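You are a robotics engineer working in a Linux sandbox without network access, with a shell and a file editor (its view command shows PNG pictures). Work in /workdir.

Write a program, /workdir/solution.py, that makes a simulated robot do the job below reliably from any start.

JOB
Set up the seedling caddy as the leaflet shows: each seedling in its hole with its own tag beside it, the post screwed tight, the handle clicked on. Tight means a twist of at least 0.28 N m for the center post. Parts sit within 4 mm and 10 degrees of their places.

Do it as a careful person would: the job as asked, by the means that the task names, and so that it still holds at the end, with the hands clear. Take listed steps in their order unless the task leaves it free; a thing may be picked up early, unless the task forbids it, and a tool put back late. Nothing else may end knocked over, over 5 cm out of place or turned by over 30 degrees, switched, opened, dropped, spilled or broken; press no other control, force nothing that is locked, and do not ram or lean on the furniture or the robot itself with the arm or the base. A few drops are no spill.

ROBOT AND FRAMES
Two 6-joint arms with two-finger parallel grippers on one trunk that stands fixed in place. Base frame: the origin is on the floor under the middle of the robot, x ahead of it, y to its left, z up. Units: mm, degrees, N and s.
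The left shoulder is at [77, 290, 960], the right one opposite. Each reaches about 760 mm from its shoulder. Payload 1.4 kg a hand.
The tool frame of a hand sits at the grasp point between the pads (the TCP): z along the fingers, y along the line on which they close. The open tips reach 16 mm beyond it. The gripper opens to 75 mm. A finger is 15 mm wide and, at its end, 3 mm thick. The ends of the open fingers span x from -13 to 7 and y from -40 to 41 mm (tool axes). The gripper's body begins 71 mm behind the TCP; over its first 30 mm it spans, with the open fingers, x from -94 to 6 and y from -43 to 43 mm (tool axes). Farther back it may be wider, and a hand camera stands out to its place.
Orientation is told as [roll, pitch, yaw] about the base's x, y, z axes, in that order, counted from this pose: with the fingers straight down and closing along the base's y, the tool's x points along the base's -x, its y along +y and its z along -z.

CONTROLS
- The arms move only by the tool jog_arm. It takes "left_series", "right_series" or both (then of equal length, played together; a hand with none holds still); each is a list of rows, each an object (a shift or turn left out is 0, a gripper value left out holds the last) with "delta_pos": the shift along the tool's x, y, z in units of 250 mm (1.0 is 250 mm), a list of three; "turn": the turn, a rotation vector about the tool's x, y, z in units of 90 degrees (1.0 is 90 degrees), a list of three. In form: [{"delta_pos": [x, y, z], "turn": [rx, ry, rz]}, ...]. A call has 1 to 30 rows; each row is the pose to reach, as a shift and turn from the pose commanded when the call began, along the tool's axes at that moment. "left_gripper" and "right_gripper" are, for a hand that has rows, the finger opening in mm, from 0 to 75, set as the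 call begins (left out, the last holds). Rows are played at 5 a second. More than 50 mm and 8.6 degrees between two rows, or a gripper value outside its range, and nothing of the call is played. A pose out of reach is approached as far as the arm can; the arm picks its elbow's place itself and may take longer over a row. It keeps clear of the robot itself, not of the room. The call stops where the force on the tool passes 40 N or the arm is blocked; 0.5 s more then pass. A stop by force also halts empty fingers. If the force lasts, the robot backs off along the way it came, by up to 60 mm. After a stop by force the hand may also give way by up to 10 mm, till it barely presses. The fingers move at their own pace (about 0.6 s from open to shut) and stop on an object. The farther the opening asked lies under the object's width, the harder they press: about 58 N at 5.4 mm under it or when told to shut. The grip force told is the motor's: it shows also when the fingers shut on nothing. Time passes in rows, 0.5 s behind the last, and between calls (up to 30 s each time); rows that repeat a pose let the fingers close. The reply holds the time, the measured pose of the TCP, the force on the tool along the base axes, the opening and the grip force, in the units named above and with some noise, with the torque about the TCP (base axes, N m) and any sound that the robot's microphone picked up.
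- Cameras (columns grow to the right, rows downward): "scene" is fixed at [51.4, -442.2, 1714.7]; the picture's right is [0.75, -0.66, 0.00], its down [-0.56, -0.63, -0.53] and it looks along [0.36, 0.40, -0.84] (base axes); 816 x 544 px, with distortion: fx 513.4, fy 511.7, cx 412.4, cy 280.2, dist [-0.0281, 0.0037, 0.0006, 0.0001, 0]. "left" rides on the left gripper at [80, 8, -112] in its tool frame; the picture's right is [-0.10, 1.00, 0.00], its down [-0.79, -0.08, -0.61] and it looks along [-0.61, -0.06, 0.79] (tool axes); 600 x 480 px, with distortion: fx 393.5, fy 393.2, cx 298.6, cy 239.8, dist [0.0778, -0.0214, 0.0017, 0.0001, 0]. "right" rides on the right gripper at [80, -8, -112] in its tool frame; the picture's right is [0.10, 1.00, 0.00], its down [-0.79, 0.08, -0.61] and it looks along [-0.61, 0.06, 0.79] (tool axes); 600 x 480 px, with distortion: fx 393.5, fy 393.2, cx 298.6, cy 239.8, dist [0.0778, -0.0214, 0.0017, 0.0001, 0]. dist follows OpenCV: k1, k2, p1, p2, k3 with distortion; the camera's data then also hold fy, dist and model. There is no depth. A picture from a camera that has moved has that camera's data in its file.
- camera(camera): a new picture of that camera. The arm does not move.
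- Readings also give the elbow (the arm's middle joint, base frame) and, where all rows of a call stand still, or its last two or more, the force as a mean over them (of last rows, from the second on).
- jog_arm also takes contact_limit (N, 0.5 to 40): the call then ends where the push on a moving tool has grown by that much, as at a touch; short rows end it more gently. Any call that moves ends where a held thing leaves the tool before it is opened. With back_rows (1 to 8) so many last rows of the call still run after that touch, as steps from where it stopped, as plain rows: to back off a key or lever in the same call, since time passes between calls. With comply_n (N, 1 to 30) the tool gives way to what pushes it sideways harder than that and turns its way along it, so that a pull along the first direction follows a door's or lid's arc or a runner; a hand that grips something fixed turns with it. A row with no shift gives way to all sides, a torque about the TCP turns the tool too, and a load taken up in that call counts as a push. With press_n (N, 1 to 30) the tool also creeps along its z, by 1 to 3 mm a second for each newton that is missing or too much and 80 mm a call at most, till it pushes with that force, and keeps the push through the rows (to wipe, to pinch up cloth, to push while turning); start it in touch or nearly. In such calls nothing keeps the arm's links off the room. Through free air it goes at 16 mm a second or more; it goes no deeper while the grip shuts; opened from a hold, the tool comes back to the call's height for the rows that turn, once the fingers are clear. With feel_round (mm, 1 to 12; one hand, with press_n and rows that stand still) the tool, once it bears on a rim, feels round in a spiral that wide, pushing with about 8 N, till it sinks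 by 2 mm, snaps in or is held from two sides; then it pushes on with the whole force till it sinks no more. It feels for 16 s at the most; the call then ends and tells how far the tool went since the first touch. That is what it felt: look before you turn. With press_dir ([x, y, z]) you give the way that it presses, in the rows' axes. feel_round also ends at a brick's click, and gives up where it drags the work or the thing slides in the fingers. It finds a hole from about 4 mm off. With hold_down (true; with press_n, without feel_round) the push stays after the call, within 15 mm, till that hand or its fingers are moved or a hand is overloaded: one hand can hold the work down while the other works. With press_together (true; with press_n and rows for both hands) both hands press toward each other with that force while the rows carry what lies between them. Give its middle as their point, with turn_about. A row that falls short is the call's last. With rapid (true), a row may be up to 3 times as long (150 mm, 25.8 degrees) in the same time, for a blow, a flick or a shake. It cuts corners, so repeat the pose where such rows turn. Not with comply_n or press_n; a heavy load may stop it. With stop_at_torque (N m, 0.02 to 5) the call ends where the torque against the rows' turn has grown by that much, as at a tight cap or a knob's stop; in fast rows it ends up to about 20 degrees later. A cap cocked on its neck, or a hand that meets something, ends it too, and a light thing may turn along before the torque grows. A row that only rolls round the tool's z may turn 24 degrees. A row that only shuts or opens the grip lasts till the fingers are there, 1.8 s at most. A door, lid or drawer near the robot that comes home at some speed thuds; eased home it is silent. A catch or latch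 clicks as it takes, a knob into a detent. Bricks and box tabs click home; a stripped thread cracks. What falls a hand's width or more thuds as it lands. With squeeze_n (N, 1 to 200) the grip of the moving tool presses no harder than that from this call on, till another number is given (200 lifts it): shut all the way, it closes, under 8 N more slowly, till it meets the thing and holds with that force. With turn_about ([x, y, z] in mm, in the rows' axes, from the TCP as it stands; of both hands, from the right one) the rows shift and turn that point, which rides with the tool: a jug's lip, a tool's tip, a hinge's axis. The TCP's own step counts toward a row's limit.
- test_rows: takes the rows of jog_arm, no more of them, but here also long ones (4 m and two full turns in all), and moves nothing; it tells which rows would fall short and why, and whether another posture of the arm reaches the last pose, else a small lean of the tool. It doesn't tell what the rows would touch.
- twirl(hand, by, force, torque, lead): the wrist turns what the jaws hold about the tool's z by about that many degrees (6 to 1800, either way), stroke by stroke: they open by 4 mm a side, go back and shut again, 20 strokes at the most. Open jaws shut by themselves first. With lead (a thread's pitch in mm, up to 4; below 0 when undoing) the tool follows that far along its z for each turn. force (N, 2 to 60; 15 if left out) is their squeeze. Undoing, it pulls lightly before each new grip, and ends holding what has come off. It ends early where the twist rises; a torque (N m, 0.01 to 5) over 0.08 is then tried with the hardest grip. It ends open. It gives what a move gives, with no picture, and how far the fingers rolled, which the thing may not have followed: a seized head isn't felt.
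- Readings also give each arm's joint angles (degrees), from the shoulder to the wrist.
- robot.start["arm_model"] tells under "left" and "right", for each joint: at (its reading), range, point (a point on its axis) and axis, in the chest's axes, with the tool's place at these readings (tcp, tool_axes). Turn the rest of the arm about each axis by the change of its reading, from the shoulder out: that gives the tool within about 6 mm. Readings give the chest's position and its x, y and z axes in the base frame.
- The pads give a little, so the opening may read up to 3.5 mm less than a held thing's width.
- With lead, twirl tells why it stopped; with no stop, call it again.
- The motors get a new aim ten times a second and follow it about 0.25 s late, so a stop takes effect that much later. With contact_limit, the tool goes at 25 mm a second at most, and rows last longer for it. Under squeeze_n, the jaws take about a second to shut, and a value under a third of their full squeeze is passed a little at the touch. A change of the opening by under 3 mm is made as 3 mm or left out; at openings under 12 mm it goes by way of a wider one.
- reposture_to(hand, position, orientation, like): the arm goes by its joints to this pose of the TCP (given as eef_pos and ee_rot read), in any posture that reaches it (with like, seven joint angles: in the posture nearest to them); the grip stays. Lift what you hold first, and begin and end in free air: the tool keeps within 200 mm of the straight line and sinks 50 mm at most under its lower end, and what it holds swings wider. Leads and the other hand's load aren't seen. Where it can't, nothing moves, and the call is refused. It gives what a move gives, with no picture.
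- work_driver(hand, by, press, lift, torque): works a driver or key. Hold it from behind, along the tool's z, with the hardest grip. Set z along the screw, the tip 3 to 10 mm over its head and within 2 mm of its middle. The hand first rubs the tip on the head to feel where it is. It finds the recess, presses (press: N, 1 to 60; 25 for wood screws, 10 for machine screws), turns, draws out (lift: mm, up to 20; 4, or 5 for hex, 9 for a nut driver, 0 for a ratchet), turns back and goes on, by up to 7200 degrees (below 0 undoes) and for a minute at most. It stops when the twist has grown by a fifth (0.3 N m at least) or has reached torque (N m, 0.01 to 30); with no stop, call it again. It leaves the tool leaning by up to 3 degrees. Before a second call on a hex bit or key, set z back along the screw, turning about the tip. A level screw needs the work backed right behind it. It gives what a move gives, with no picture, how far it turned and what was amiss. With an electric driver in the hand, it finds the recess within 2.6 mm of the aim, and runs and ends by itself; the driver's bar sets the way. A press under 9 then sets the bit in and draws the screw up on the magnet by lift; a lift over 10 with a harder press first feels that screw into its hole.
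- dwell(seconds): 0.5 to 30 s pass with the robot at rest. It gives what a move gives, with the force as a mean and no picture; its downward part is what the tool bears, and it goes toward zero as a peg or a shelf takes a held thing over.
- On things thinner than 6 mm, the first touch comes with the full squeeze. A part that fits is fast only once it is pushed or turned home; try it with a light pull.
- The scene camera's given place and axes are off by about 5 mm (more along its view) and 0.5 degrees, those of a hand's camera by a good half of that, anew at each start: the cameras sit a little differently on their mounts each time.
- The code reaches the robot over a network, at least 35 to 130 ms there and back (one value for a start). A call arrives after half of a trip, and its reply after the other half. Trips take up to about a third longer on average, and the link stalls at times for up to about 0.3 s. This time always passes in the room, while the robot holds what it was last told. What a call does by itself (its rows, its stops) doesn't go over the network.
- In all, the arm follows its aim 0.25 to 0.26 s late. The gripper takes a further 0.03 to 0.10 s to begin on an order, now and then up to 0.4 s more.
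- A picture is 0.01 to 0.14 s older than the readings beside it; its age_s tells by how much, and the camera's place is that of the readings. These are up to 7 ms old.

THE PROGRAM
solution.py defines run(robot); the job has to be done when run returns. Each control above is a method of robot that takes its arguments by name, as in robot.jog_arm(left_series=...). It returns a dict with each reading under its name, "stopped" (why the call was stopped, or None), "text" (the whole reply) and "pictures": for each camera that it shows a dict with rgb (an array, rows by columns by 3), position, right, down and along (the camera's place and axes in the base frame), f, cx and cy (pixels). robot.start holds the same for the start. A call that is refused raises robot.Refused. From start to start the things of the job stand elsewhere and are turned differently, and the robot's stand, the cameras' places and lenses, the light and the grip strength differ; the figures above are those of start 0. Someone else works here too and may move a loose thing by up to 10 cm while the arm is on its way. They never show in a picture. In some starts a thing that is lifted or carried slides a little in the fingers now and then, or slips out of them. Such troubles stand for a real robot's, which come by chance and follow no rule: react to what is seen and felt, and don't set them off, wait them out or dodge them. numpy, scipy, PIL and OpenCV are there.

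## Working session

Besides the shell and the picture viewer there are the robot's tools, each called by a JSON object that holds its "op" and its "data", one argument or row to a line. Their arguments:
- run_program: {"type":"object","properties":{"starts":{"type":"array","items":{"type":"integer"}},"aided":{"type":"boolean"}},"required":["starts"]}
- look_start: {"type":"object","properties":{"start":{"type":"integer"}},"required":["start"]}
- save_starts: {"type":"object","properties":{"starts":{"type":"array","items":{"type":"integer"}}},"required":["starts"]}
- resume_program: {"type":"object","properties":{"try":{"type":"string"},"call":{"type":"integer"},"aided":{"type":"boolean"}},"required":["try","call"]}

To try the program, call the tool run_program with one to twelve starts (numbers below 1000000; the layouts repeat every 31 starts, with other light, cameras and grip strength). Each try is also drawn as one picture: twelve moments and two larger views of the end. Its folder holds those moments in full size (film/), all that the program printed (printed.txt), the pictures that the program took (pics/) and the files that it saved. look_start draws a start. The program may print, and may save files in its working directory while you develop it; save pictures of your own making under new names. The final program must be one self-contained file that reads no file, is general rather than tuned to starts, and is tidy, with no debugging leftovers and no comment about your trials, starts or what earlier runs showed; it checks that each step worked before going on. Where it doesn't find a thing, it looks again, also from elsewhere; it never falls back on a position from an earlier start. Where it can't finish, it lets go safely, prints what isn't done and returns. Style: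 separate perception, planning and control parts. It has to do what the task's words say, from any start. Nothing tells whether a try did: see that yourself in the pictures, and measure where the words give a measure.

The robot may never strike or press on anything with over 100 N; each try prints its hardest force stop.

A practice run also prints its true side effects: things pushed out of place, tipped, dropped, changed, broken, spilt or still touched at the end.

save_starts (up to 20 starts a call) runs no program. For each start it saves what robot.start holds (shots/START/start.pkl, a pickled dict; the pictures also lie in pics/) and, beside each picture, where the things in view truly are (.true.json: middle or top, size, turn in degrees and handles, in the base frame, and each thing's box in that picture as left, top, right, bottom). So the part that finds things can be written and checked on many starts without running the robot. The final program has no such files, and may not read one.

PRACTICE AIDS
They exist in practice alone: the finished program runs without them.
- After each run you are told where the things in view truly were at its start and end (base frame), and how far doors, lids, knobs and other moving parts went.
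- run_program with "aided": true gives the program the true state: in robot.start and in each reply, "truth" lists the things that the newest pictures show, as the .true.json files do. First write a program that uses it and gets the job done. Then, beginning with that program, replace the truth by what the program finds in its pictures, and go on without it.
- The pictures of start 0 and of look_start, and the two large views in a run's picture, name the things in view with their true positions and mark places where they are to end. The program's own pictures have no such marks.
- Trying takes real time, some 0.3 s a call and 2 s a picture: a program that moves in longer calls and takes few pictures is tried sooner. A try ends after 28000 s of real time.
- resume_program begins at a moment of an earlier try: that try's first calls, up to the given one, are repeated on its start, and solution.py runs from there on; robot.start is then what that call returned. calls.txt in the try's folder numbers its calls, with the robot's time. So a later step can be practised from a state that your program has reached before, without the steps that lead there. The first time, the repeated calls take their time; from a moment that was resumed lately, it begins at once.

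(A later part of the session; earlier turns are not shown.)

```bash
cd /workdir/dev && cat src/47_world*
```

```text
STOCK = {TRAY: 1, PLATE: 1, POST: 1, HANDLE: 1, CUP: 6, TAG: 6}
PUSHED = spread_of((5, 5, 2), (3, 3, 5))
SLID = spread_of((5, 1, 5), (3, 12, 3))


@dataclass(eq=False)
class Thing:
    """Its spread is told in base axes, or in the tool's while it is held."""
    shape: Shape
    frame: np.ndarray
    spread: np.ndarray
    votes: np.ndarray = field(default_factory=lambda: np.zeros(3))
    last_seen: int = 0
    doubted: bool = False
    settled: bool = False
    in_tool: np.ndarray = None

    @property
    def kind(self):
        return KINDS[self.votes.argmax()] if self.votes.max() > 2 * np.sort(self.votes)[1] + 0.15 else None

    @property
    def name(self):
        return f"{self.kind} {self.shape.name}" if self.kind else self.shape.name

    @property
    def middle(self):
        return carry(self.frame, self.shape.centre)

    @property
    def tilt(self):
        return angle_between(self.frame[:3, 2], Z)

    @property
    def rest(self):
        return min(self.shape.rests, key=lambda rest: abs(rest.tilt - self.tilt))

    @property
    def held(self):
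        return self.in_tool is not None

    @property
    def is_landmark(self):
        return self.shape in Calibration.LANDMARKS and not self.held


class World:
    """What the pictures have shown so far."""

    def __init__(self):
        self.calibration = Calibration()
        self.things = []
        self.covered = False
        self.pictures = 0
        self.finger_fits = {1: 0, -1: 0}
        self.landmark_fits = {1: 0, -1: 0}

    def all(self, shape):
        return [thing for thing in self.things if thing.shape is shape]

    def one(self, shape):
        return next(iter(self.all(shape)), None)

    def lacks(self, shape):
        return sum(not thing.doubted for thing in self.all(shape)) < STOCK[shape]

    def just_saw(self, thing):
        return thing.last_seen == self.pictures

    @property
    def bench(self):
        """The bench's frame: level, where the tray stood at first."""
        tray = self.one(TRAY).frame
        return pose((*tray[:2, 3], BOARD_TOP), rot(Z, wrapped(heading(tray[:3, 0]), 180)))

    @property
    def caddy(self):
        """The frame of the berths: the tray's, told by the plate once that covers it."""
        frame = self.one(PLATE).frame @ pose(-PLATE_SEAT * Z) if self.covered else self.one(TRAY).frame
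        return frame @ pose(axes=rot(Z, 180 * (frame[0, 0] < 0)))

    def anchor(self, thing):
        """The landmark with which a thing moves."""
        on_plate = self.covered and np.all(np.abs(carry(inverse(self.caddy), thing.middle)[:2]) < (98, 122))
        return thing.shape if thing.is_landmark else PLATE if on_plate else TRAY

    def solids(self, without=()):
        placed = [(solid, thing.frame) for thing in self.things if thing not in without for solid in thing.shape.solids]
        if self.one(TRAY):
            placed += [(solid, self.bench) for solid in BENCH.solids]
        return placed + [(solid, np.eye(4)) for solid in TRUNK.solids]

    def supports(self, spacing):
        """Places all over the bench at which a thing could lie."""
        x, y = grid(np.arange(-280, 230, spacing), np.arange(-620, 560, spacing))
        heights = np.where((np.abs(x + 20) < 175) & (np.abs(y) < 430), 0, TABLE_TOP - BOARD_TOP)
        heights[(np.abs(x) < 98) & (np.abs(y) < 122)] = PLATE_SEAT if self.covered else TRAY_FLOOR
        return carry(self.bench, np.column_stack([x, y, heights]))

    def put(self, thing, frame, spread):
        """Notes that a thing should now rest at this pose. It is doubted till a picture bears that out."""
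        thing.frame, thing.spread, thing.in_tool, thing.doubted, thing.settled = frame, spread, None, True, False
        if thing.is_landmark:
            self.calibration.place_landmark(thing.shape, frame, spread)

    def cover(self):
        """Notes that the plate lies level on the tray."""
        plate, self.covered = self.one(PLATE), True
        plate.frame = pose((*plate.frame[:2, 3], self.one(TRAY).frame[2, 3] + PLATE_SEAT), rot(Z, heading(plate.frame[:3, 0])))
        self.calibration.place_landmark(PLATE, plate.frame, spread_of((1, 1, 0.2), (0.05, 0.05, 0.3)))

    def touch_caddy(self, shift):
        """Allows for the caddy having slid by about so much."""
        self.calibration.loosen(PLATE if self.covered else TRAY, spread_of((shift, shift, 0.05), (0.02, 0.02, shift / 2)))


class Observer:
    """Takes one picture into the world: follows what is known, doubts what has gone, searches for what is missing."""

    def __init__(self, world, view, stance):
        self.world, self.calibration, self.view, self.stance = world, world.calibration, view, stance

    def observe(self):
        world, side = self.world, self.stance.side
        world.pictures += 1
        self.calibration.arrive(self.stance)
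        self.view.frame = self.calibration.camera(self.stance)
        self.carry_along()
        if world.finger_fits[side] < 3 and self.stance.opening > 70:
            self.fit_fingers()
        self.view.hide_fingers(self.calibration.tool(self.stance), self.stance.opening)
        if not world.one(TRAY):
            x, y = grid(np.arange(300, 700, 14), np.arange(-250, 400, 14))
            self.search(TRAY, np.column_stack([x, y, np.full(len(x), BOARD_TOP)]))
        for thing in sorted(world.things, key=lambda thing: list(STOCK).index(thing.shape)):
            if not world.just_saw(thing) and not (thing.shape is TRAY and world.covered):
                self.follow(thing)
        for shape in STOCK:
            if not self.stays(shape) and world.lacks(shape) and world.landmark_fits[side] >= 2:
                self.search(shape, world.supports(max(4.0, shape.radius / 14)))

    def stays(self, shape):
        return shape is TRAY or shape is PLATE and self.world.covered

    def carry_along(self):
        for thing in self.world.things:
            if thing.held:
                thing.frame = self.calibration.tool(self.stance) @ thing.in_tool

    def fit_fingers(self):
        landmark = functools.partial(self.calibration.tool, self.stance)
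        fit = fit_edges(self.view, lambda tool: finger_edges(self.view, tool, self.stance.opening),
                        *self.calibration.expect(self.view, self.stance, landmark), None, 30)
        if fit.quality > 0.6:
            self.calibration.absorb(self.view, self.stance, landmark, fit)
            self.world.finger_fits[self.stance.side] += 1

    def matcher(self, thing=None):
        """A matcher that is blind to the leaflet and to the other things, but for the plate once it bears them."""
        others = [other for other in self.world.things if other is not thing and not other.doubted
                  and not (other.is_landmark and self.world.covered)]
        covers = [carry(other.frame, solid.corners) for other in others for solid in other.shape.solids]
        if self.world.one(TRAY):
            covers.append(carry(self.world.bench, LEAFLET_FACE))
        return Matcher(self.view, covers)

    def vagueness(self, thing):
        """The spread that the calibration leaves in where a resting thing shows."""
        anchor = self.world.anchor(thing)
        if anchor not in self.calibration.origins:
            return self.calibration.expect(self.view, self.stance, lambda states: thing.frame)[1]
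        on_anchor = inverse(self.calibration.landmark(anchor)) @ thing.frame
        return self.calibration.expect(self.view, self.stance,
                                       lambda states: self.calibration.landmark(anchor, states) @ on_anchor)[1]

    def measure(self, thing, disturbed=False):
        """Fits a thing's edges where it should be, or farther around if it may have been disturbed."""
        squash = np.eye(4)
        if thing.held:
            axes = np.kron(np.eye(2), self.calibration.tool(self.stance)[:3, :3])
            spread = axes @ (thing.spread + disturbed * SLID) @ axes.T
            across = thing.in_tool[1, :3]
            along = np.cross(across, Z)
            squash[:3, :3] += thing.shape.give * (np.outer(along, along) - np.outer(across, across))
        else:
            spread = self.vagueness(thing) + (not thing.is_landmark) * thing.spread + disturbed * PUSHED
        start = None
        if disturbed and not self.stays(thing.shape):
            start = self.matcher(thing).climb(thing.rest.patches, thing.frame, spread)[0]
        return fit_shape(self.view, thing.shape, self.world.solids(without=[thing]), thing.frame, spread, start, squash)

    def follow(self, thing):
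        fit = self.measure(thing)
        if fit.quality < 0.7 and fit.seen >= 20:
            wider = self.measure(thing, disturbed=True)
            if wider.holds and wider.agreed > 1.15 * fit.agreed + 3:
                fit = wider
                if thing.is_landmark:
                    self.calibration.loosen(thing.shape, spread_of((4, 4, 0.1), (0.05, 0.05, 3)))
        if fit.holds:
            self.accept(thing, fit)
        elif fit.seen >= 25 and fit.quality < 0.45 and not thing.settled and thing.shape is not TRAY:
            thing.doubted = True

    def accept(self, thing, fit):
        thing.last_seen, thing.doubted = self.world.pictures, False
        if thing.is_landmark:
            self.recalibrate(thing.shape, fit)
        elif thing.held:
            thing.frame, thing.in_tool = fit.frame, inverse(self.calibration.tool(self.stance)) @ fit.frame
        else:
            loose = fit.spread + self.vagueness(thing) + spread_of(1.5, 1.5)
            thing.frame, thing.spread = fit.frame, np.linalg.inv(np.linalg.inv(loose) + np.linalg.inv(thing.rest.spread))
        if thing.shape.kind_colours:
            thing.votes = thing.votes + kind_votes(self.view, thing.shape, thing.frame, self.world.solids([thing]))

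    def recalibrate(self, shape, fit):
        """Takes a landmark's fit into the calibration. Each thing keeps its pose against its anchor."""
        world, landmark = self.world, self.calibration.landmark
        anchors = [world.anchor(thing) for thing in world.things]
        on_anchors = [inverse(landmark(anchor)) @ thing.frame for thing, anchor in zip(world.things, anchors)]
        self.calibration.absorb(self.view, self.stance, functools.partial(landmark, shape), fit)
        world.landmark_fits[self.stance.side] += fit.agreed > 80
        for thing, anchor, on_anchor in zip(world.things, anchors, on_anchors):
            thing.frame = landmark(anchor) @ on_anchor
        self.carry_along()

    def search(self, shape, places):
        world = self.world
        for rest in shape.rests:
            for frame, score in self.matcher().search(shape, rest, places, STOCK[shape] + 3):
                if score > 0.3 and world.lacks(shape) and self.matcher().score(rest.patches, frame[None])[0] > 0.3:
                    middle = carry(frame, shape.centre)
                    support = places[length((places - middle)[:, :2]).argmin(), 2]
                    laid = shape.resting(rest.tilt, heading(-frame[:3, 2] if rest.tilt else frame[:3, 0]))
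                    self.consider(Thing(shape, shifted(laid, (*middle[:2], support)), rest.spread), frame)

    def consider(self, thing, start):
        """Lets a find join the world if its edges bear it out. It takes the place of a doubted thing."""
        world, shape = self.world, thing.shape
        doubted = [other for other in world.all(shape) if other.doubted and not other.held]
        fit = fit_shape(self.view, shape, world.solids(doubted), thing.frame, thing.spread + self.vagueness(thing), start)
        votes = kind_votes(self.view, shape, fit.frame, []) if shape.kind_colours else np.ones(1)
        gaps = {other: length(other.middle - carry(fit.frame, shape.centre)) for other in world.all(shape)}
        twice = any(gap < 25 for other, gap in gaps.items() if other not in doubted)
        if fit.quality < 0.78 or fit.agreed <= max(20, 0.7 * shape.radius) or votes.max() < 0.15 or twice:
            return
        same = [other for other in doubted if gaps[other] < 25]
        akin = [other for other in doubted if other.kind in (None, KINDS[votes.argmax()])]
        if same or len(gaps) == STOCK[shape]:
            if not same + akin:
                return
            world.things.remove(min(same or akin, key=gaps.get))
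        world.things.append(thing)
        world.put(thing, thing.frame, thing.spread)
        self.accept(thing, fit)
```

```bash
cd /workdir/dev && cat src/50_planning*
```

```text
# ---------------------------------------------------------------------------------------------------
# Planning: where to look from, how to grasp, and which way to go
# ---------------------------------------------------------------------------------------------------

STANDOFF = 50.0
LIFT = 35.0
NEVER = np.inf


class Obstacles:
    """Placed solids, for clearance tests."""

    def __init__(self, placed):
        self.planes, bounds = [], []
        for solid, frame in placed:
            normals, corners = solid.planes[:, :3] @ frame[:3, :3].T, carry(frame, solid.corners)
            self.planes.append((normals.T, solid.planes[:, 3] - normals @ frame[:3, 3] + 3 * solid.soft))
            bounds.append((corners.min(0), corners.max(0)))
        self.low, self.high = np.moveaxis(np.array(bounds), 1, 0)

    def clearance(self, frames, skin, enough=15.0):
        """For each pose of a skin of points, its distance from the nearest solid, up to what is enough."""
        points = carry(frames.reshape(-1, 4, 4), skin)
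        least = np.full(len(points), enough)
        near = np.all((points.min(1)[:, None] < self.high + enough) & (points.max(1)[:, None] > self.low - enough), -1)
        for index in np.flatnonzero(near.any(0)):
            chosen = np.flatnonzero(near[:, index])
            close = np.all((points[chosen] > self.low[index] - enough) & (points[chosen] < self.high[index] + enough), -1)
            rows, columns = np.nonzero(close)
            normals, offsets = self.planes[index]
            np.minimum.at(least, chosen[rows], (points[chosen[rows], columns] @ normals + offsets).max(1))
        return least.reshape(frames.shape[:-2])


def lines(frames, ways, distances):
    """Each pose shifted along its way by each of the distances."""
    return pose(np.asarray(ways)[..., None, :] * np.asarray(distances, float)[:, None]) @ frames[..., None, :, :]


def shortfall(values, least, ample):
    """A cost of 1 at the least value that will do, falling to 0 at an ample one."""
    return np.where(values < least, NEVER, (np.clip(ample - values, 0, None) / (ample - least)) ** 2)


def cheapest(bounds, extra_cost, patience=None):
    """The index and cost of the best choice, where extra costs are slow to get and never negative.

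    With patience, only so many more choices are tried once one will do.
    """
    best, tried = (None, NEVER), 0
    for index in np.argsort(bounds):
        if bounds[index] >= best[1] or tried == patience:
            break
        tried += best[1] < NEVER
        best = min(best, (index, bounds[index] + extra_cost(index)), key=lambda pair: pair[1])
    return best


def subdivided(side, corners, shift, angle):
    """Joint angles along straight lines through the corners, in steps of the tool no longer than given."""
    steps = [corners[:1]]
    for start, end in zip(corners, corners[1:]):
        tools = tool_at(side, np.linspace(start, end, 13))
        changes = change_between(tools[:-1], tools[1:])
        count = int(np.ceil(12 * max(length(changes[:, :3]).max() / shift, length(changes[:, 3:]).max() / angle)))
        steps.append(np.linspace(start, end, count + 1)[1:])
    return np.vstack(steps)


def off_centre(side, tools, point):
    """How far a point lies toward the border of the picture, which is at 1."""
    seen = carry(inverse(tools @ camera_mount(side)), point)
    across, down = np.degrees(np.arctan2(seen[..., 0], seen[..., 2])), np.degrees(np.arctan2(seen[..., 1], seen[..., 2]))
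    return np.maximum(np.abs(across) / 35, np.abs(down + 6) / 24)


@dataclass(eq=False)
class Berth:
    """A place for a thing: its equally good poses in the caddy's frame, and the lift at which it comes free there."""
    shape: Shape
    poses: np.ndarray
    depth: float = 0.0
    kind: str = None

    @classmethod
    def upright(cls, shape, place, depth, kind=None):
        return cls(shape, pose(place, rot(Z, np.arange(0, 360, shape.period or 15.0))), depth, kind)

    @property
    def name(self):
        return f"{self.kind} {self.shape.name}" if self.kind else self.shape.name

    def miss(self, caddy, frame):
        """How far a pose is from the berth: across and in height (mm), and in angle."""
        changes = change_between(self.poses, inverse(caddy) @ frame)
        angle = length(changes[:, 3:]).min() if self.shape.period else angle_between(caddy[:3, 2], frame[:3, 2])
        return length(changes[0, :2]), abs(changes[0, 2]), angle

    def holds(self, caddy, thing):
        return not thing.held and thing.kind == self.kind and np.all(np.less(self.miss(caddy, thing.frame), (5, 3, 8)))


POST_SEAT, THREAD, SNAP = PLATE_SEAT + HUB_TOP, 5.5, 4.0
PLATE_BERTH = Berth.upright(PLATE, PLATE_SEAT * Z, STUD_TIP - PLATE_SEAT + 4)
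CUP_BERTHS = [Berth.upright(CUP, (*at, TRAY_FLOOR), PLATE_SEAT - TRAY_FLOOR, kind) for at, kind in LEAFLET.items()]
TAG_BERTHS = [Berth.upright(TAG, (*at, PLATE_SEAT), SOCKET_TOP, kind) for at, kind in SOCKETS.items()]
POST_LOOSE, POST_BERTH = (Berth.upright(POST, (POST_SEAT + rise) * Z, STUD_TIP - POST_SEAT - rise) for rise in (THREAD, 0))
HANDLE_LOOSE, HANDLE_BERTH = (Berth.upright(HANDLE, (POST_SEAT + POST_SHOULDER + rise) * Z, POST_TOP - POST_SHOULDER - rise)
                              for rise in (SNAP, 0))
HANDLE_ANY_WAY = Berth(HANDLE, HANDLE_LOOSE.poses[0] @ pose(axes=rot(Z, np.arange(0, 360, 10.0))), HANDLE_LOOSE.depth)


@dataclass
class Transfer:
    """One carry: the arm, the tool in the thing's frame, where it ends, and the open hand's way at each end."""
    side: int
    grasp: np.ndarray
    berth: Berth
    goal: np.ndarray
    way_in: np.ndarray
    way_out: np.ndarray
    cost: float


class Station:
    """Rates the tool poses at which one arm takes a thing up or sets it down."""
    WAYS = np.array([0.0, 0.5, 1.0])
    GRAZE = 9.0

    def __init__(self, planner, side, thing):
        self.planner, self.side, self.shape = planner, side, thing.shape
        self.obstacles = Obstacles([(solid, shifted(frame, -self.GRAZE * Z) if solid in BENCH.solids[:2] else frame)
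                                    for solid, frame in planner.world.solids(without=[thing])])
        self.open_hand = hand_skin(side, self.shape.opening)
        self.extremes = self.open_hand[ConvexHull(self.open_hand).vertices]
        self.known = {}

    def bound(self, frames, grasps):
        """For each pose of the thing and each grasp, the cost that follows from the floor and the arm's posture."""
        tools = frames[..., None, :, :] @ grasps
        floors = carry(frames, self.shape.corners)[..., 2].min(-1, keepdims=True)
        costs = (angle_between(tools[..., :3, 2], -Z) / 50) ** 2
        heights = tools[..., 2, :3] @ self.extremes.T + tools[..., 2, 3:] - np.minimum(floors, BOARD_TOP)[..., None]
        costs += 2 * shortfall((heights + 9 * (self.extremes[:, 2] > 0)).min(-1), 6, 12)
        usable = costs < NEVER
        costs[usable] += 3 * shortfall(self.planner.room(self.side, lines(tools[usable], Z, (0, LIFT))).min(-1), 3, 20)
        return costs

    def rate(self, frame, grasp):
        """The cost of how tight it is there, and the best way for the open hand to come or go."""
        tool = frame @ grasp
        key = np.round(tool[:3] * (30, 30, 30, 1)).astype(int).tobytes()
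            self.known[key] = self.examine(frame, tool)

    def examine(self, frame, tool):
        if self.obstacles.clearance(tool, self.open_hand, 2.0) < 1.5:
            return NEVER, Z
        ways = unit(np.outer(self.WAYS, Z) - np.outer(1 - self.WAYS, tool[:3, 2]))
        stops = lines(tool, ways, (0, 8, 18, 32, STANDOFF))
        gaps = self.obstacles.clearance(stops, self.open_hand, 12.0)
        own = Obstacles([(solid, frame) for solid in self.shape.solids]).clearance(stops, self.open_hand, 4.0)
        costs = 4 * shortfall(gaps.min(1), 1.5, 9) + shortfall(gaps[:, -1], 4, 12) + shortfall(own.min(1), 1, 4)
        costs += shortfall(self.planner.room(self.side, stops).min(1), 2, 8)
        costs += 2 * np.clip(off_centre(self.side, stops[:, -1], carry(frame, self.shape.centre)) - 0.5, 0, 1) ** 2
        rise = self.obstacles.clearance(lines(tool, Z, (15, LIFT)), hand_skin(self.side, self.shape.width), 8.0)
        return costs.min() + 2 * shortfall(rise.min(), 1.5, 8), ways[costs.argmin()]


class Errand:
    """Plans how one thing gets to a berth: in one carry, or with stopovers at which it is grasped anew."""
    REGRASP, MOST_CARRIES = 3.0, 3

    def __init__(self, planner, thing, berth, holder=None):
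        self.world, self.thing, self.berth = planner.world, thing, berth
        self.stations = [Station(planner, side, thing) for side in SIDES.values()]
        self.grasps = np.vstack([inverse(thing.in_tool)[None], thing.shape.grasps]) if thing.held else thing.shape.grasps
        self.holds = list(itertools.product(self.stations, self.grasps))
        self.holder = holder

    def plan(self):
        """The first carry, with the cost of the whole errand; None if there is no way."""
        direct = self.search([], NEVER)
        if direct and direct.cost < self.REGRASP + 2:
            return direct
        return self.search(self.stopovers(), direct.cost if direct else NEVER) or direct

    def search(self, stopovers, limit):
        """Takes the cheapest chain by the bounds and looks at it closely, till one bears the close look."""
        ends = [(None, None)] + [(berth, goal) for berth in (self.berth, *stopovers) for goal in berth.poses]
        frames = np.array([self.thing.frame] + [self.world.caddy @ goal for _, goal in ends[1:]])
        costs = np.hstack([station.bound(frames, self.grasps) for station in self.stations])
        ways = {}
        if self.thing.held:
            present = 0 if self.holder == self.stations[0].side else len(self.grasps)
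            costs[0] = np.where(np.arange(len(self.holds)) == present, 0, NEVER)
            ways[0, present] = Z
        while True:
            cost, chain = self.cheapest_chain(costs)
            if cost >= limit:
                return None
            if all(link in ways for link in chain):
                (station, grasp), end = self.holds[chain[0][1]], ends[chain[1][0]]
                return Transfer(station.side, grasp, *end, ways[chain[0]], ways[chain[1]], cost)
            for place, hold in set(chain) - set(ways):
                station, grasp = self.holds[hold]
                extra, ways[place, hold] = station.rate(frames[place], grasp)
                costs[place, hold] += extra

    def cheapest_chain(self, costs):
        """The cost and the pairs of place and hold, from row 0 of the table to one of the berth's rows."""
        first_stop = 1 + len(self.berth.poses)
        waiting = np.where(np.arange(len(costs)) < first_stop, 0.0, NEVER)
        waiting[0], stages = NEVER, []
        for _ in range(self.MOST_CARRIES if first_stop < len(costs) else 1):
            open_rows = np.flatnonzero(waiting < NEVER)
            totals = costs[open_rows] + waiting[open_rows, None]
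            onward = costs + totals.min(0)
            stages.append((onward.argmin(1), open_rows[totals.argmin(0)]))
            waiting[first_stop:] = onward[first_stop:].min(1) + self.REGRASP
        place, chain = 0, []
        for holds, places in reversed(stages):
            if not 0 < place < first_stop:
                chain += [(place, holds[place]), (places[holds[place]], holds[place])]
                place = chain[-1][0]
        return onward[0].min(), chain

    def stopovers(self):
        """Free holes and sockets, and free places on the board."""
        shape, bench, caddy = self.thing.shape, self.world.bench, self.world.caddy
        obstacles = self.stations[0].obstacles
        free = [Berth(shape, other.poses[::1 if shape.period else 6], other.depth) for other in CUP_BERTHS + TAG_BERTHS
                if other.shape is shape and other is not self.berth
                and all(other.miss(caddy, thing.frame)[0] > 30 or thing.held for thing in self.world.all(shape))]
        free += [HANDLE_ANY_WAY] * (shape is HANDLE)
        x, y = grid(np.arange(-150, 91, 60), np.arange(-360, 361, 60))
        places = np.column_stack([x, y, 0 * x])
        spots, standing = carry(bench, places)[:, None, :2], obstacles.high[:, 2] > BOARD_TOP + 2
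        gaps = length(spots - np.clip(spots, obstacles.low[standing, :2], obstacles.high[standing, :2])).min(1)
        places = places[(gaps > shape.radius + 15) & (x > shape.radius - 195)]
        return free + [Berth(shape, inverse(caddy) @ bench @ shifted(shape.resting(rest.tilt, np.arange(0, 360, 30.0)), place))
                       for place in places[::1 + len(places) // 14] for rest in shape.rests if rest.steady]


class Planner:
    MARGIN = 22.0
    RAISING = np.array([0, -1, 0, 1, 0, 0])
    SIGHT = rot(Y, -24) @ Z
    SWEEP_STEP, SWEEP_STEPS = 6.0, 27

    def __init__(self, world):
        self.world, self.calibration = world, world.calibration

    def room(self, side, tools):
        return room_left(self.calibration.readings_for(side, tools))

    def tools(self, side, joints):
        return self.calibration.tool(Stance(side, joints, joints, 0))

    def park(self, side):
        return joints_for(side, pose((258, 473 * side, 1000), hand_axes(40 * side, 10)))

    def route(self, side, start, end, skin, without=()):
        """Corners of a clear way between two sets of joint readings, raised as little as will do."""
        obstacles = Obstacles(self.world.solids(without))
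        at_ends = obstacles.clearance(self.tools(side, np.array([start, end])), skin, self.MARGIN)
        best = (-NEVER, None)
        for rises in sorted(itertools.product((0, 4, 9, 15, 23, 33), repeat=2), key=sum):
            raised = np.array([start, end]) + np.outer(rises, self.RAISING)
            corners = np.array([start, *np.clip(raised, np.minimum(raised, LOWEST + 3), np.maximum([start, end], HIGHEST - 3)), end])
            tools = self.tools(side, subdivided(side, corners, 14, 4))
            run = np.concatenate([[0], np.cumsum(length(np.diff(tools[:, :3, 3], axis=0)))])
            needed = np.minimum(self.MARGIN, np.minimum(at_ends[0] + run / 4, at_ends[1] + (run[-1] - run) / 4) - 2)
            gaps = obstacles.clearance(tools, skin, self.MARGIN)
            if np.all(gaps >= needed):
                return corners
            best = max(best, ((gaps - np.minimum(needed, 8)).min(), corners), key=lambda pair: pair[0])
        if best[0] < 0:
            raise Trouble("the hand has no clear way")
        return best[1]

    def lookout(self, side, target, distance, earlier, floor, without, toward):
        """A tool pose from which the camera sees a point, unlike the earlier camera places; None if there is none."""
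        axes = hand_axes(*grid(np.arange(-180, 180, 15), np.arange(-30, 61, 7.5)))
        eyes = target - distance * axes @ self.SIGHT
        tools = pose(eyes - axes @ camera_mount(side)[:3, 3], axes)
        costs = 2 * shortfall(self.room(side, tools), 4, 25) + (angle_between(eyes - target, toward) / 35) ** 2
        costs += np.where(tools[:, 2, 3] < floor, NEVER, 0)
        for eye in earlier:
            costs += 2 * shortfall(angle_between(eyes - target, eye - target), -1, 35)
        placed = self.world.solids(without)
        obstacles, skin = Obstacles(self.world.solids()), hand_skin(side, 75)

        def hindrance(index):
            hidden = blocked(eyes[index], target + 12 * np.array([X, -X, Y, -Y, Z]), placed).mean()
            return 3 * hidden + shortfall(obstacles.clearance(tools[index], skin, 35.0), 20, 35)

        index, cost = cheapest(costs, hindrance)
        return tools[index] if cost < NEVER else None

    def escape(self, side, tool, skin, without):
        """The tool pose to which a hand gets away most freely."""
        ways = unit(np.outer(Station.WAYS, Z) - np.outer(1 - Station.WAYS, tool[:3, 2]))
        stops = lines(tool, ways, (10, 25, STANDOFF))
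        merits = Obstacles(self.world.solids(without)).clearance(stops, skin, 8.0).sum(1) + Station.WAYS
        return stops[np.argmax(merits + 5 * np.minimum(self.room(side, stops).min(1), 0)), -1]

    def sweep(self, post):
        """The arm and the longest clockwise run of tool poses round an upright post's origin."""
        choices = []
        for side, tilt in itertools.product(SIDES.values(), range(0, 51, 10)):
            station = Station(self, side, post)
            grasps = grips(hand_axes(np.arange(720, 0, -self.SWEEP_STEP), tilt), POST_GRIP * Z, 6)
            tools = shifted(grasps, post.frame[:3, 3])
            free = self.room(side, tools) > 8
            free[free] = station.obstacles.clearance(tools[free], station.open_hand, 8.0) > 5 if free.any() else False
            run = max(np.split(grasps, np.flatnonzero(~free)), key=len)[1:]
            spare = max(0, len(run) - self.SWEEP_STEPS)
            choices.append((len(run) - spare - tilt / 8, side, run[spare // 2:][:self.SWEEP_STEPS]))
        _, side, run = max(choices, key=lambda choice: choice[0])
        if len(run) < 6:
            raise Trouble("no hand can turn the post")
        return side, run

    def push(self, point, without):
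        """The arm and the tool pose with which the shut fingers best push down on a point."""
        azimuths, tilts = grid(np.arange(0, 360, 10), np.arange(0, 61, 5))
        axes = hand_axes(azimuths, tilts)
        tools = grips(axes, point - np.minimum(tilts / 5, 6)[:, None] * axes[:, :, 0], 0)
        obstacles, choices = Obstacles(self.world.solids(without)), []
        for side in SIDES.values():
            costs = (tilts / 40) ** 2
            costs += 2 * shortfall(self.room(side, lines(tools, Z, (0, LIFT))).min(1), 3, 20)
            skin = hand_skin(side, 0)
            index, cost = cheapest(costs, lambda index: shortfall(obstacles.clearance(tools[index], skin, 20.0), 8, 20))
            choices.append((cost, side, index))
        cost, side, index = min(choices, key=lambda choice: choice[0])
        if cost == NEVER:
            raise Trouble("no hand can push there")
        return side, tools[index]
```

```bash
cd /workdir/dev && cat src/60_control*
```

```text
# ---------------------------------------------------------------------------------------------------
# Control: the joints are springs with friction, so commands lead the wanted readings and shake them loose
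# ---------------------------------------------------------------------------------------------------

class Arm:
    FRICTION = np.array([0.25, 1.0, 0.6, 0.8, 0.45, 0.45])
    STIFFNESS = np.radians([80, 75, 80, 14, 13, 13])
    DITHER = np.array([0.3, 1.3, -0.9, 1.1, 0.6, 0.7])
    ROWS = 30

    def __init__(self, robot, hand, calibration):
        self.robot, self.hand, self.side, self.calibration = robot, hand, SIDES[hand], calibration
        self.reply = robot.start
        self.command, self.command_known = self.read, False
        self.droop = np.zeros(6)

    def reading(self, name):
        return self.reply[f"{self.hand}_{name}"]

    @property
    def read(self):
        axes = Rotation.from_euler("xyz", self.reading("ee_rot"), degrees=True).as_matrix() @ FINGERS_DOWN
        return joints_for(self.side, pose(self.reading("eef_pos"), axes))

    @property
    def opening(self):
        return self.reading("grip_width")

    @property
    def tool(self):
        return self.calibration.tool(Stance(self.side, self.read, self.command, self.opening))

    def heard(self, sound):
        return sound in self.reply["text"]

    def readings_for(self, tools):
        return np.clip(self.calibration.readings_for(self.side, tools), LOWEST - 3, HIGHEST)

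    def take_picture(self):
        picture = self.robot.camera(camera=self.hand)["pictures"][self.hand]
        axes = Rotation.from_matrix(np.column_stack([picture[name] for name in ("right", "down", "along")])).as_matrix()
        read = joints_for(self.side, pose(picture["position"], axes) @ inverse(camera_mount(self.side)))
        return View(picture), Stance(self.side, read, self.command, self.opening)

    def reset_command(self):
        """Commands the present pose outright. Rows count from the command, which is unknown after a stop."""
        self.command = self.read
        self.reply = self.robot.reposture_to(hand=self.hand, position=self.reading("eef_pos"), orientation=self.reading("ee_rot"),
                                             like=self.reading("joint angles"))
        self.command_known = True

    def play(self, commands, opening=None, **options):
        """Plays joint commands as rows."""
        commands = np.clip(commands, LOWEST - 6, HIGHEST + 1)
        if opening is not None:
            options[f"{self.hand}_gripper"] = float(np.clip(opening, 0, 75))
        for first in range(0, len(commands), self.ROWS):
            chunk = commands[first:first + self.ROWS]
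            steps = inverse(tool_at(self.side, self.command)) @ tool_at(self.side, chunk)
            options[f"{self.hand}_series"] = [{"delta_pos": (step[:3, 3] / 250).tolist(), "turn": (turn_of(step) / 90).tolist()}
                                              for step in steps]
            self.reply, self.command = self.robot.jog_arm(**options), chunk[-1]
            if self.reply["stopped"]:
                self.command, self.command_known = self.read, "now the measured one" in self.reply["stopped"]
                if "torque grew" in self.reply["stopped"]:
                    return
                raise Trouble(f"the {self.hand} arm stopped: {self.reply['stopped']}")

    def follow(self, legs, extra=0.0, **options):
        """Passes through runs of joint readings, leading each joint by its friction and pausing between the runs."""
        commands = [self.command[None]]
        for leg in legs:
            if len(leg) > 1:
                lead = self.FRICTION * np.tanh(np.gradient(leg, axis=0) * (len(leg) - 1) / 0.5)
                commands += [leg + self.droop + extra + 0.9 * lead]
        commands += [commands[-1][-1:]]
        self.play(self.playable(np.vstack(commands))[1:], **options)

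    def playable(self, commands):
        """The commands, with more of them where a row would be too long."""
        pieces = [subdivided(self.side, pair, 45, 7.5)[1:] for pair in np.stack([commands[:-1], commands[1:]], 1)]
        return np.vstack([commands[:1], *(piece if len(piece) else end[None] for piece, end in zip(pieces, commands[1:]))])

    def travel(self, corners):
        if not self.command_known:
            self.reset_command()
        self.follow([subdivided(self.side, pair, 32, 6) for pair in np.stack([corners[:-1], corners[1:]], 1)])

    def slide(self, *tools, step=7.0):
        """Moves the tool along straight lines."""
        legs = []
        for start, end in zip((self.tool, *tools), tools):
            change = change_between(start, end)
            count = int(np.ceil(max(length(change[:3]) / step, length(change[3:]) / 4)))
            legs.append(self.readings_for(nudged(start, np.linspace(0, 1, count + 1)[:, None] * change)))
        self.follow(legs)

    def shake(self, commands, strengths):
        """Plays each command with a swing of the dither, to and fro by turns."""
        swings = np.outer(strengths * (-1) ** np.arange(len(strengths)), self.DITHER)
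        self.play(self.playable(np.vstack([self.command, np.repeat(commands + swings, 2, 0)]))[1:])

    def settle(self, tool, tolerance=1.0, point=np.zeros(3), tries=3):
        """Brings a point that rides with the tool to its place, within the tolerance if it can."""
        wanted = self.readings_for(tool)
        for _ in range(tries):
            if length((carry(self.tool, point) - carry(tool, point)) * (1, 1, 0.5)) < tolerance:
                break
            self.shake(wanted + self.droop, np.linspace(1, 0.5, 6))
            self.droop = np.clip(self.droop + 0.3 * (wanted - self.read), -self.FRICTION / 2, self.FRICTION / 2)

    def effort(self, joints, point, push):
        """How far the joints must be commanded beyond their readings to push down on a point."""
        true = joints + self.calibration.joint_errors(self.side, joints)
        return joint_torques(self.side, true, point, -push * Z) / self.STIFFNESS

    def lean(self, command):
        """Eases the command over to another while the hand is held in place by what it touches."""
        steps = subdivided(self.side, np.array([self.command, command]), 12, 3)
        self.play(np.vstack([steps[1:], command]))

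    def relax(self):
        self.lean(self.read)

    def set_fingers(self, opening, squeeze=200.0):
        """Opens or shuts the fingers, and waits till they rest."""
        self.play(np.tile(self.command, (5, 1)), opening, squeeze_n=squeeze)
        for _ in range(6):
            before = self.opening
            if abs(before - opening) < 3:
                break
            self.play(np.tile(self.command, (3, 1)))
            if abs(self.opening - before) < 0.4:
                break


class Worker:
    """Looks, fetches and sets down, with one arm at a time."""

    def __init__(self, robot):
        self.world = World()
        self.planner = Planner(self.world)
        self.arms = {side: Arm(robot, hand, self.world.calibration) for hand, side in SIDES.items()}
        self.arm = self.arms[1]
        self.held = self.plan = self.source = None

    @property
    def skin(self):
        hand = hand_skin(self.arm.side, self.arm.opening)
        return np.vstack([hand, carry(self.held.in_tool, self.held.shape.skin)]) if self.held else hand

    def look(self):
        view, stance = self.arm.take_picture()
        Observer(self.world, view, stance).observe()
        return view.eye

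    def use(self, side):
        if side != self.arm.side:
            self.park()
            self.arm = self.arms[side]

    def park(self):
        self.travel(self.planner.park(self.arm.side))

    def travel(self, joints):
        self.arm.travel(self.planner.route(self.arm.side, self.arm.read, joints, self.skin, [self.held]))

    def go(self, tool, opening=None):
        """Travels to a tool pose. The fingers narrow before the way, or widen after it."""
        if opening is not None and opening < self.arm.opening - 3:
            self.arm.set_fingers(opening)
        self.travel(self.arm.readings_for(tool))
        if opening is not None and opening > self.arm.opening + 3:
            self.arm.set_fingers(opening)

    def view(self, target, distance, earlier, without=(), toward=Z):
        """Looks at a point from somewhere new, with the arm in use if that can."""
        floor = BOARD_TOP + 140 * any(map(self.world.lacks, STOCK))
        for side in (self.arm.side, -self.arm.side):
            tool = self.planner.lookout(side, target, distance, earlier, floor, without, toward)
            if tool is not None:
                self.use(side)
                self.go(tool, 75)
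                earlier.append(self.look())
                return

    def approach(self, thing, berth):
        """Brings the open hand before a thing and looks at it there, till the plan suits what is seen."""
        for _ in range(4):
            plan, planned = Errand(self.planner, thing, berth).plan(), inverse(self.world.bench) @ thing.frame
            if plan is None:
                raise Trouble(f"there is no way to bring the {thing.name} to its place")
            self.use(plan.side)
            self.go(shifted(thing.frame @ plan.grasp, STANDOFF * plan.way_in), thing.shape.opening)
            self.look()
            if not self.world.just_saw(thing) or thing.kind != berth.kind:
                thing.doubted = True
                raise Trouble(f"the {berth.name} is not where it was")
            change = change_between(self.world.bench @ planned, thing.frame)
            if length(change[:3]) < 6 and length(change[3:]) < 6:
                return plan
        raise Trouble(f"the {thing.name} is not seen in one place")

    def grips(self, shape):
        return 0.75 * shape.width < self.arm.opening < shape.width + 3

    def take(self, thing, berth):
        plan = self.approach(thing, berth)
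        arm, shape, tool = self.arm, thing.shape, thing.frame @ plan.grasp
        arm.slide(tool)
        arm.settle(tool, 1.8)
        off_aim = carry(inverse(arm.tool), tool[:3, 3]) * (1, 0, 1)
        arm.set_fingers(0, shape.squeeze)
        if not self.grips(shape):
            arm.set_fingers(shape.opening)
            thing.doubted = True
            raise Trouble(f"the fingers missed the {thing.name}")
        self.held, self.plan = thing, plan
        self.source = Berth(shape, (inverse(self.world.caddy) @ thing.frame)[None], HOLDER_TOP * (shape is TAG))
        thing.in_tool, thing.spread = shifted(inverse(plan.grasp), off_aim), spread_of((1.5, 0.5, 1.5), (1.5, 4, 1.5))
        arm.slide(shifted(tool, LIFT * Z))
        self.look()

    def hover(self, height):
        """The tool pose that holds the thing so high over its goal."""
        return shifted(self.world.caddy @ self.plan.goal, height * Z) @ inverse(self.held.in_tool)

    def offset(self):
        """Where the held thing is, counted from its goal."""
        return (self.arm.tool @ self.held.in_tool - self.world.caddy @ self.plan.goal)[:3, 3]

    def has_slid(self):
        change = change_between(self.plan.grasp, inverse(self.held.in_tool))
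        return length(change[:3]) > 6 or length(change[3:]) > 6

    def carry_over(self, berth):
        """Brings the held thing over its goal, and plans anew if it has slid in the fingers."""
        for _ in range(4):
            if not self.grips(self.held.shape):
                raise Trouble(f"the {self.held.name} has slipped out")
            if self.plan is None or self.has_slid():
                self.plan = Errand(self.planner, self.held, berth, self.arm.side).plan()
                if self.plan is None:
                    raise Trouble(f"there is no way to set the {self.held.name} down")
            self.go(self.hover(self.plan.berth.depth + 20))
            self.look()
            if not self.has_slid():
                return
        raise Trouble(f"the {self.held.name} keeps sliding")

    def enter(self):
        """Pecks round the mouth of a berth till the held thing goes in."""
        arm, depth, aim = self.arm, self.plan.berth.depth, np.zeros(3)
        arm.slide(self.hover(depth + 5))
        arm.settle(self.hover(depth + 5), self.held.shape.leeway, self.held.in_tool[:3, 3], 2)
        for count in range(24):
            spot = 0.6 * np.sqrt(count) * rot(Z, 137.5 * count) @ X
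            arm.slide(*(shifted(self.hover(depth + rise), spot + aim) for rise in ((5, -9) if count else (-9,))), step=4.5)
            print("     peck", spot[:2], aim[:2], self.offset() - depth * Z, arm.reading("contact_force"))
            if self.offset()[2] < depth - min(4.5, 0.55 * depth):
                return
            aim = np.clip(aim + 0.5 * (spot - self.offset()) * (1, 1, 0), -4, 4)
            if count % 6 == 5:
                self.world.touch_caddy(1)
                arm.slide(self.hover(depth + 12))
                self.look()
        raise Trouble(f"the {self.held.name} does not go in")

    def set_down(self, berth):
        self.carry_over(berth)
        arm, thing, plan = self.arm, self.held, self.plan
        if plan.berth.depth:
            self.enter()
        arm.slide(self.hover(-3))
        joints = arm.readings_for(self.hover(-3))
        arm.shake(joints + arm.effort(joints, carry(self.hover(0), thing.in_tool[:3, 3]), 1.5), np.linspace(1, 0.5, 4))
        print("     down", self.offset(), arm.reading("contact_force"))
        arm.relax()
        arm.set_fingers(thing.shape.opening)
        self.world.put(thing, self.world.caddy @ plan.goal, spread_of((2, 2, 1.5), (2, 2, 3)))
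        self.world.touch_caddy(0.6)
        self.held = None
        arm.slide(shifted(arm.tool, STANDOFF * plan.way_out))
        self.look()

    def recover(self):
        """After a trouble: notes a lost thing, and gets the hand clear."""
        arm, thing = self.arm, self.held
        if not arm.command_known:
            arm.reset_command()
        arm.relax()
        if thing and not self.grips(thing.shape):
            below = (*carry(arm.tool @ thing.in_tool, thing.shape.centre)[:2], BOARD_TOP)
            self.world.put(thing, shifted(thing.shape.resting(thing.shape.rests[0].tilt, 0.0), below), ASKEW)
            self.held = None
        if self.world.one(TRAY):
            self.world.touch_caddy(2)
        arm.slide(self.planner.escape(arm.side, arm.tool, self.skin, [self.held]))


class Fitter(Worker):
    """Also screws the post and presses the handle on."""
    TWIST, TWIST_SQUEEZE, HOLD_DOWN, MOST_TURNS = 0.45, 36.0, 9.0, 8
    PUSHES = (12, 20, 27, 34)

    def screw(self, post):
        """Turns the post stroke by stroke till it is tight."""
        side, grasps = self.planner.sweep(post)
        span = self.planner.SWEEP_STEP * (len(grasps) - 1)
        self.use(side)
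        self.go(shifted(grasps[0], post.frame[:3, 3]) @ pose(-STANDOFF * Z), POST.opening)
        for _ in range(int(self.MOST_TURNS * 360 / span)):
            self.look()
            if not self.world.just_saw(post):
                raise Trouble("the post is not seen on the stud")
            tell(post, "stroke")
            axis = pose(carry(post.frame, POST_GRIP * Z) - POST_GRIP * Z)
            tight = self.stroke(axis, grasps[0], span)
            self.world.touch_caddy(1.5)
            if tight:
                self.arm.slide(self.arm.tool @ pose(-STANDOFF * Z))
                self.look()
                return
        raise Trouble("the post does not get tight")

    def stroke(self, axis, grasp, span):
        """Grips, turns and lets go. Returns whether the post is tight; if not, the hand has swung back."""
        arm, tight = self.arm, False

        def angle():
            return wrapped(heading(grasp[:3, 1]) - heading(arm.tool[:3, 1]) - 90) + 90

        def arc(end, step):
            angles = np.linspace(angle(), end, int(abs(end - angle()) / step) + 2)
            return arm.readings_for(axis @ pose(axes=rot(Z, -angles)) @ grasp)

        def twist(end, step):
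            """Turns while pushing down, which keeps the caddy from turning along. Returns whether it met the twist."""
            joints = arc(end, step)
            push = arm.effort(joints, carry(axis, POST_GRIP * Z), self.HOLD_DOWN)
            arm.lean(joints[0] + push[0])
            arm.follow([joints], push, stop_at_torque=self.TWIST)
            print("     twist", angle(), arm.reading("torque"), arm.reading("contact_force"), arm.opening)
            return bool(arm.reply["stopped"])

        if length((arm.tool - axis @ grasp)[:3, 3]) > 6:
            arm.slide(axis @ grasp)
        arm.settle(axis @ grasp, 2.0)
        arm.set_fingers(0, self.TWIST_SQUEEZE)
        gripped = self.grips(POST)
        while gripped and not tight and angle() < span - 15 and twist(span, self.planner.SWEEP_STEP):
            tight = angle() < span - 8 and twist(angle() + 14, 1.5)
        arm.relax()
        arm.set_fingers(POST.opening)
        if not gripped:
            raise Trouble("the fingers missed the post")
        if not tight:
            arm.follow([arc(0, 7)])
        return tight

    def press(self, handle):
        """Pushes on the handle with the shut fingertips, harder and harder till it clicks."""
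        side, tool = self.planner.push(carry(handle.frame, HANDLE_TOP * Z), [handle])
        on_handle = inverse(pose(carry(handle.frame, HANDLE_TOP * Z))) @ tool
        self.use(side)
        arm = self.arm
        self.go(shifted(tool, LIFT * Z), 40)
        self.look()
        if not self.world.just_saw(handle):
            raise Trouble("the handle is not seen on the post")
        top = carry(handle.frame, HANDLE_TOP * Z)
        tool = shifted(on_handle, top)
        arm.set_fingers(0, 20)
        arm.slide(shifted(tool, 4 * Z))
        arm.settle(shifted(tool, 4 * Z), 1.5, FINGERTIP * Z)
        joints = arm.readings_for(shifted(tool, -2 * Z))
        for push in self.PUSHES:
            arm.lean(joints + arm.effort(joints, top, push))
            print("     push", push, off(arm, tool, FINGERTIP * Z), arm.reading("contact_force"))
            if arm.heard("click"):
                break
        clicked = arm.heard("click")
        arm.relax()
        self.world.put(handle, shifted(handle.frame, -SNAP * clicked * Z), spread_of(2.5, 3))
        self.world.touch_caddy(1.5)
        arm.slide(shifted(tool, LIFT * Z))
        arm.set_fingers(40)
        self.look()
        return clicked
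```

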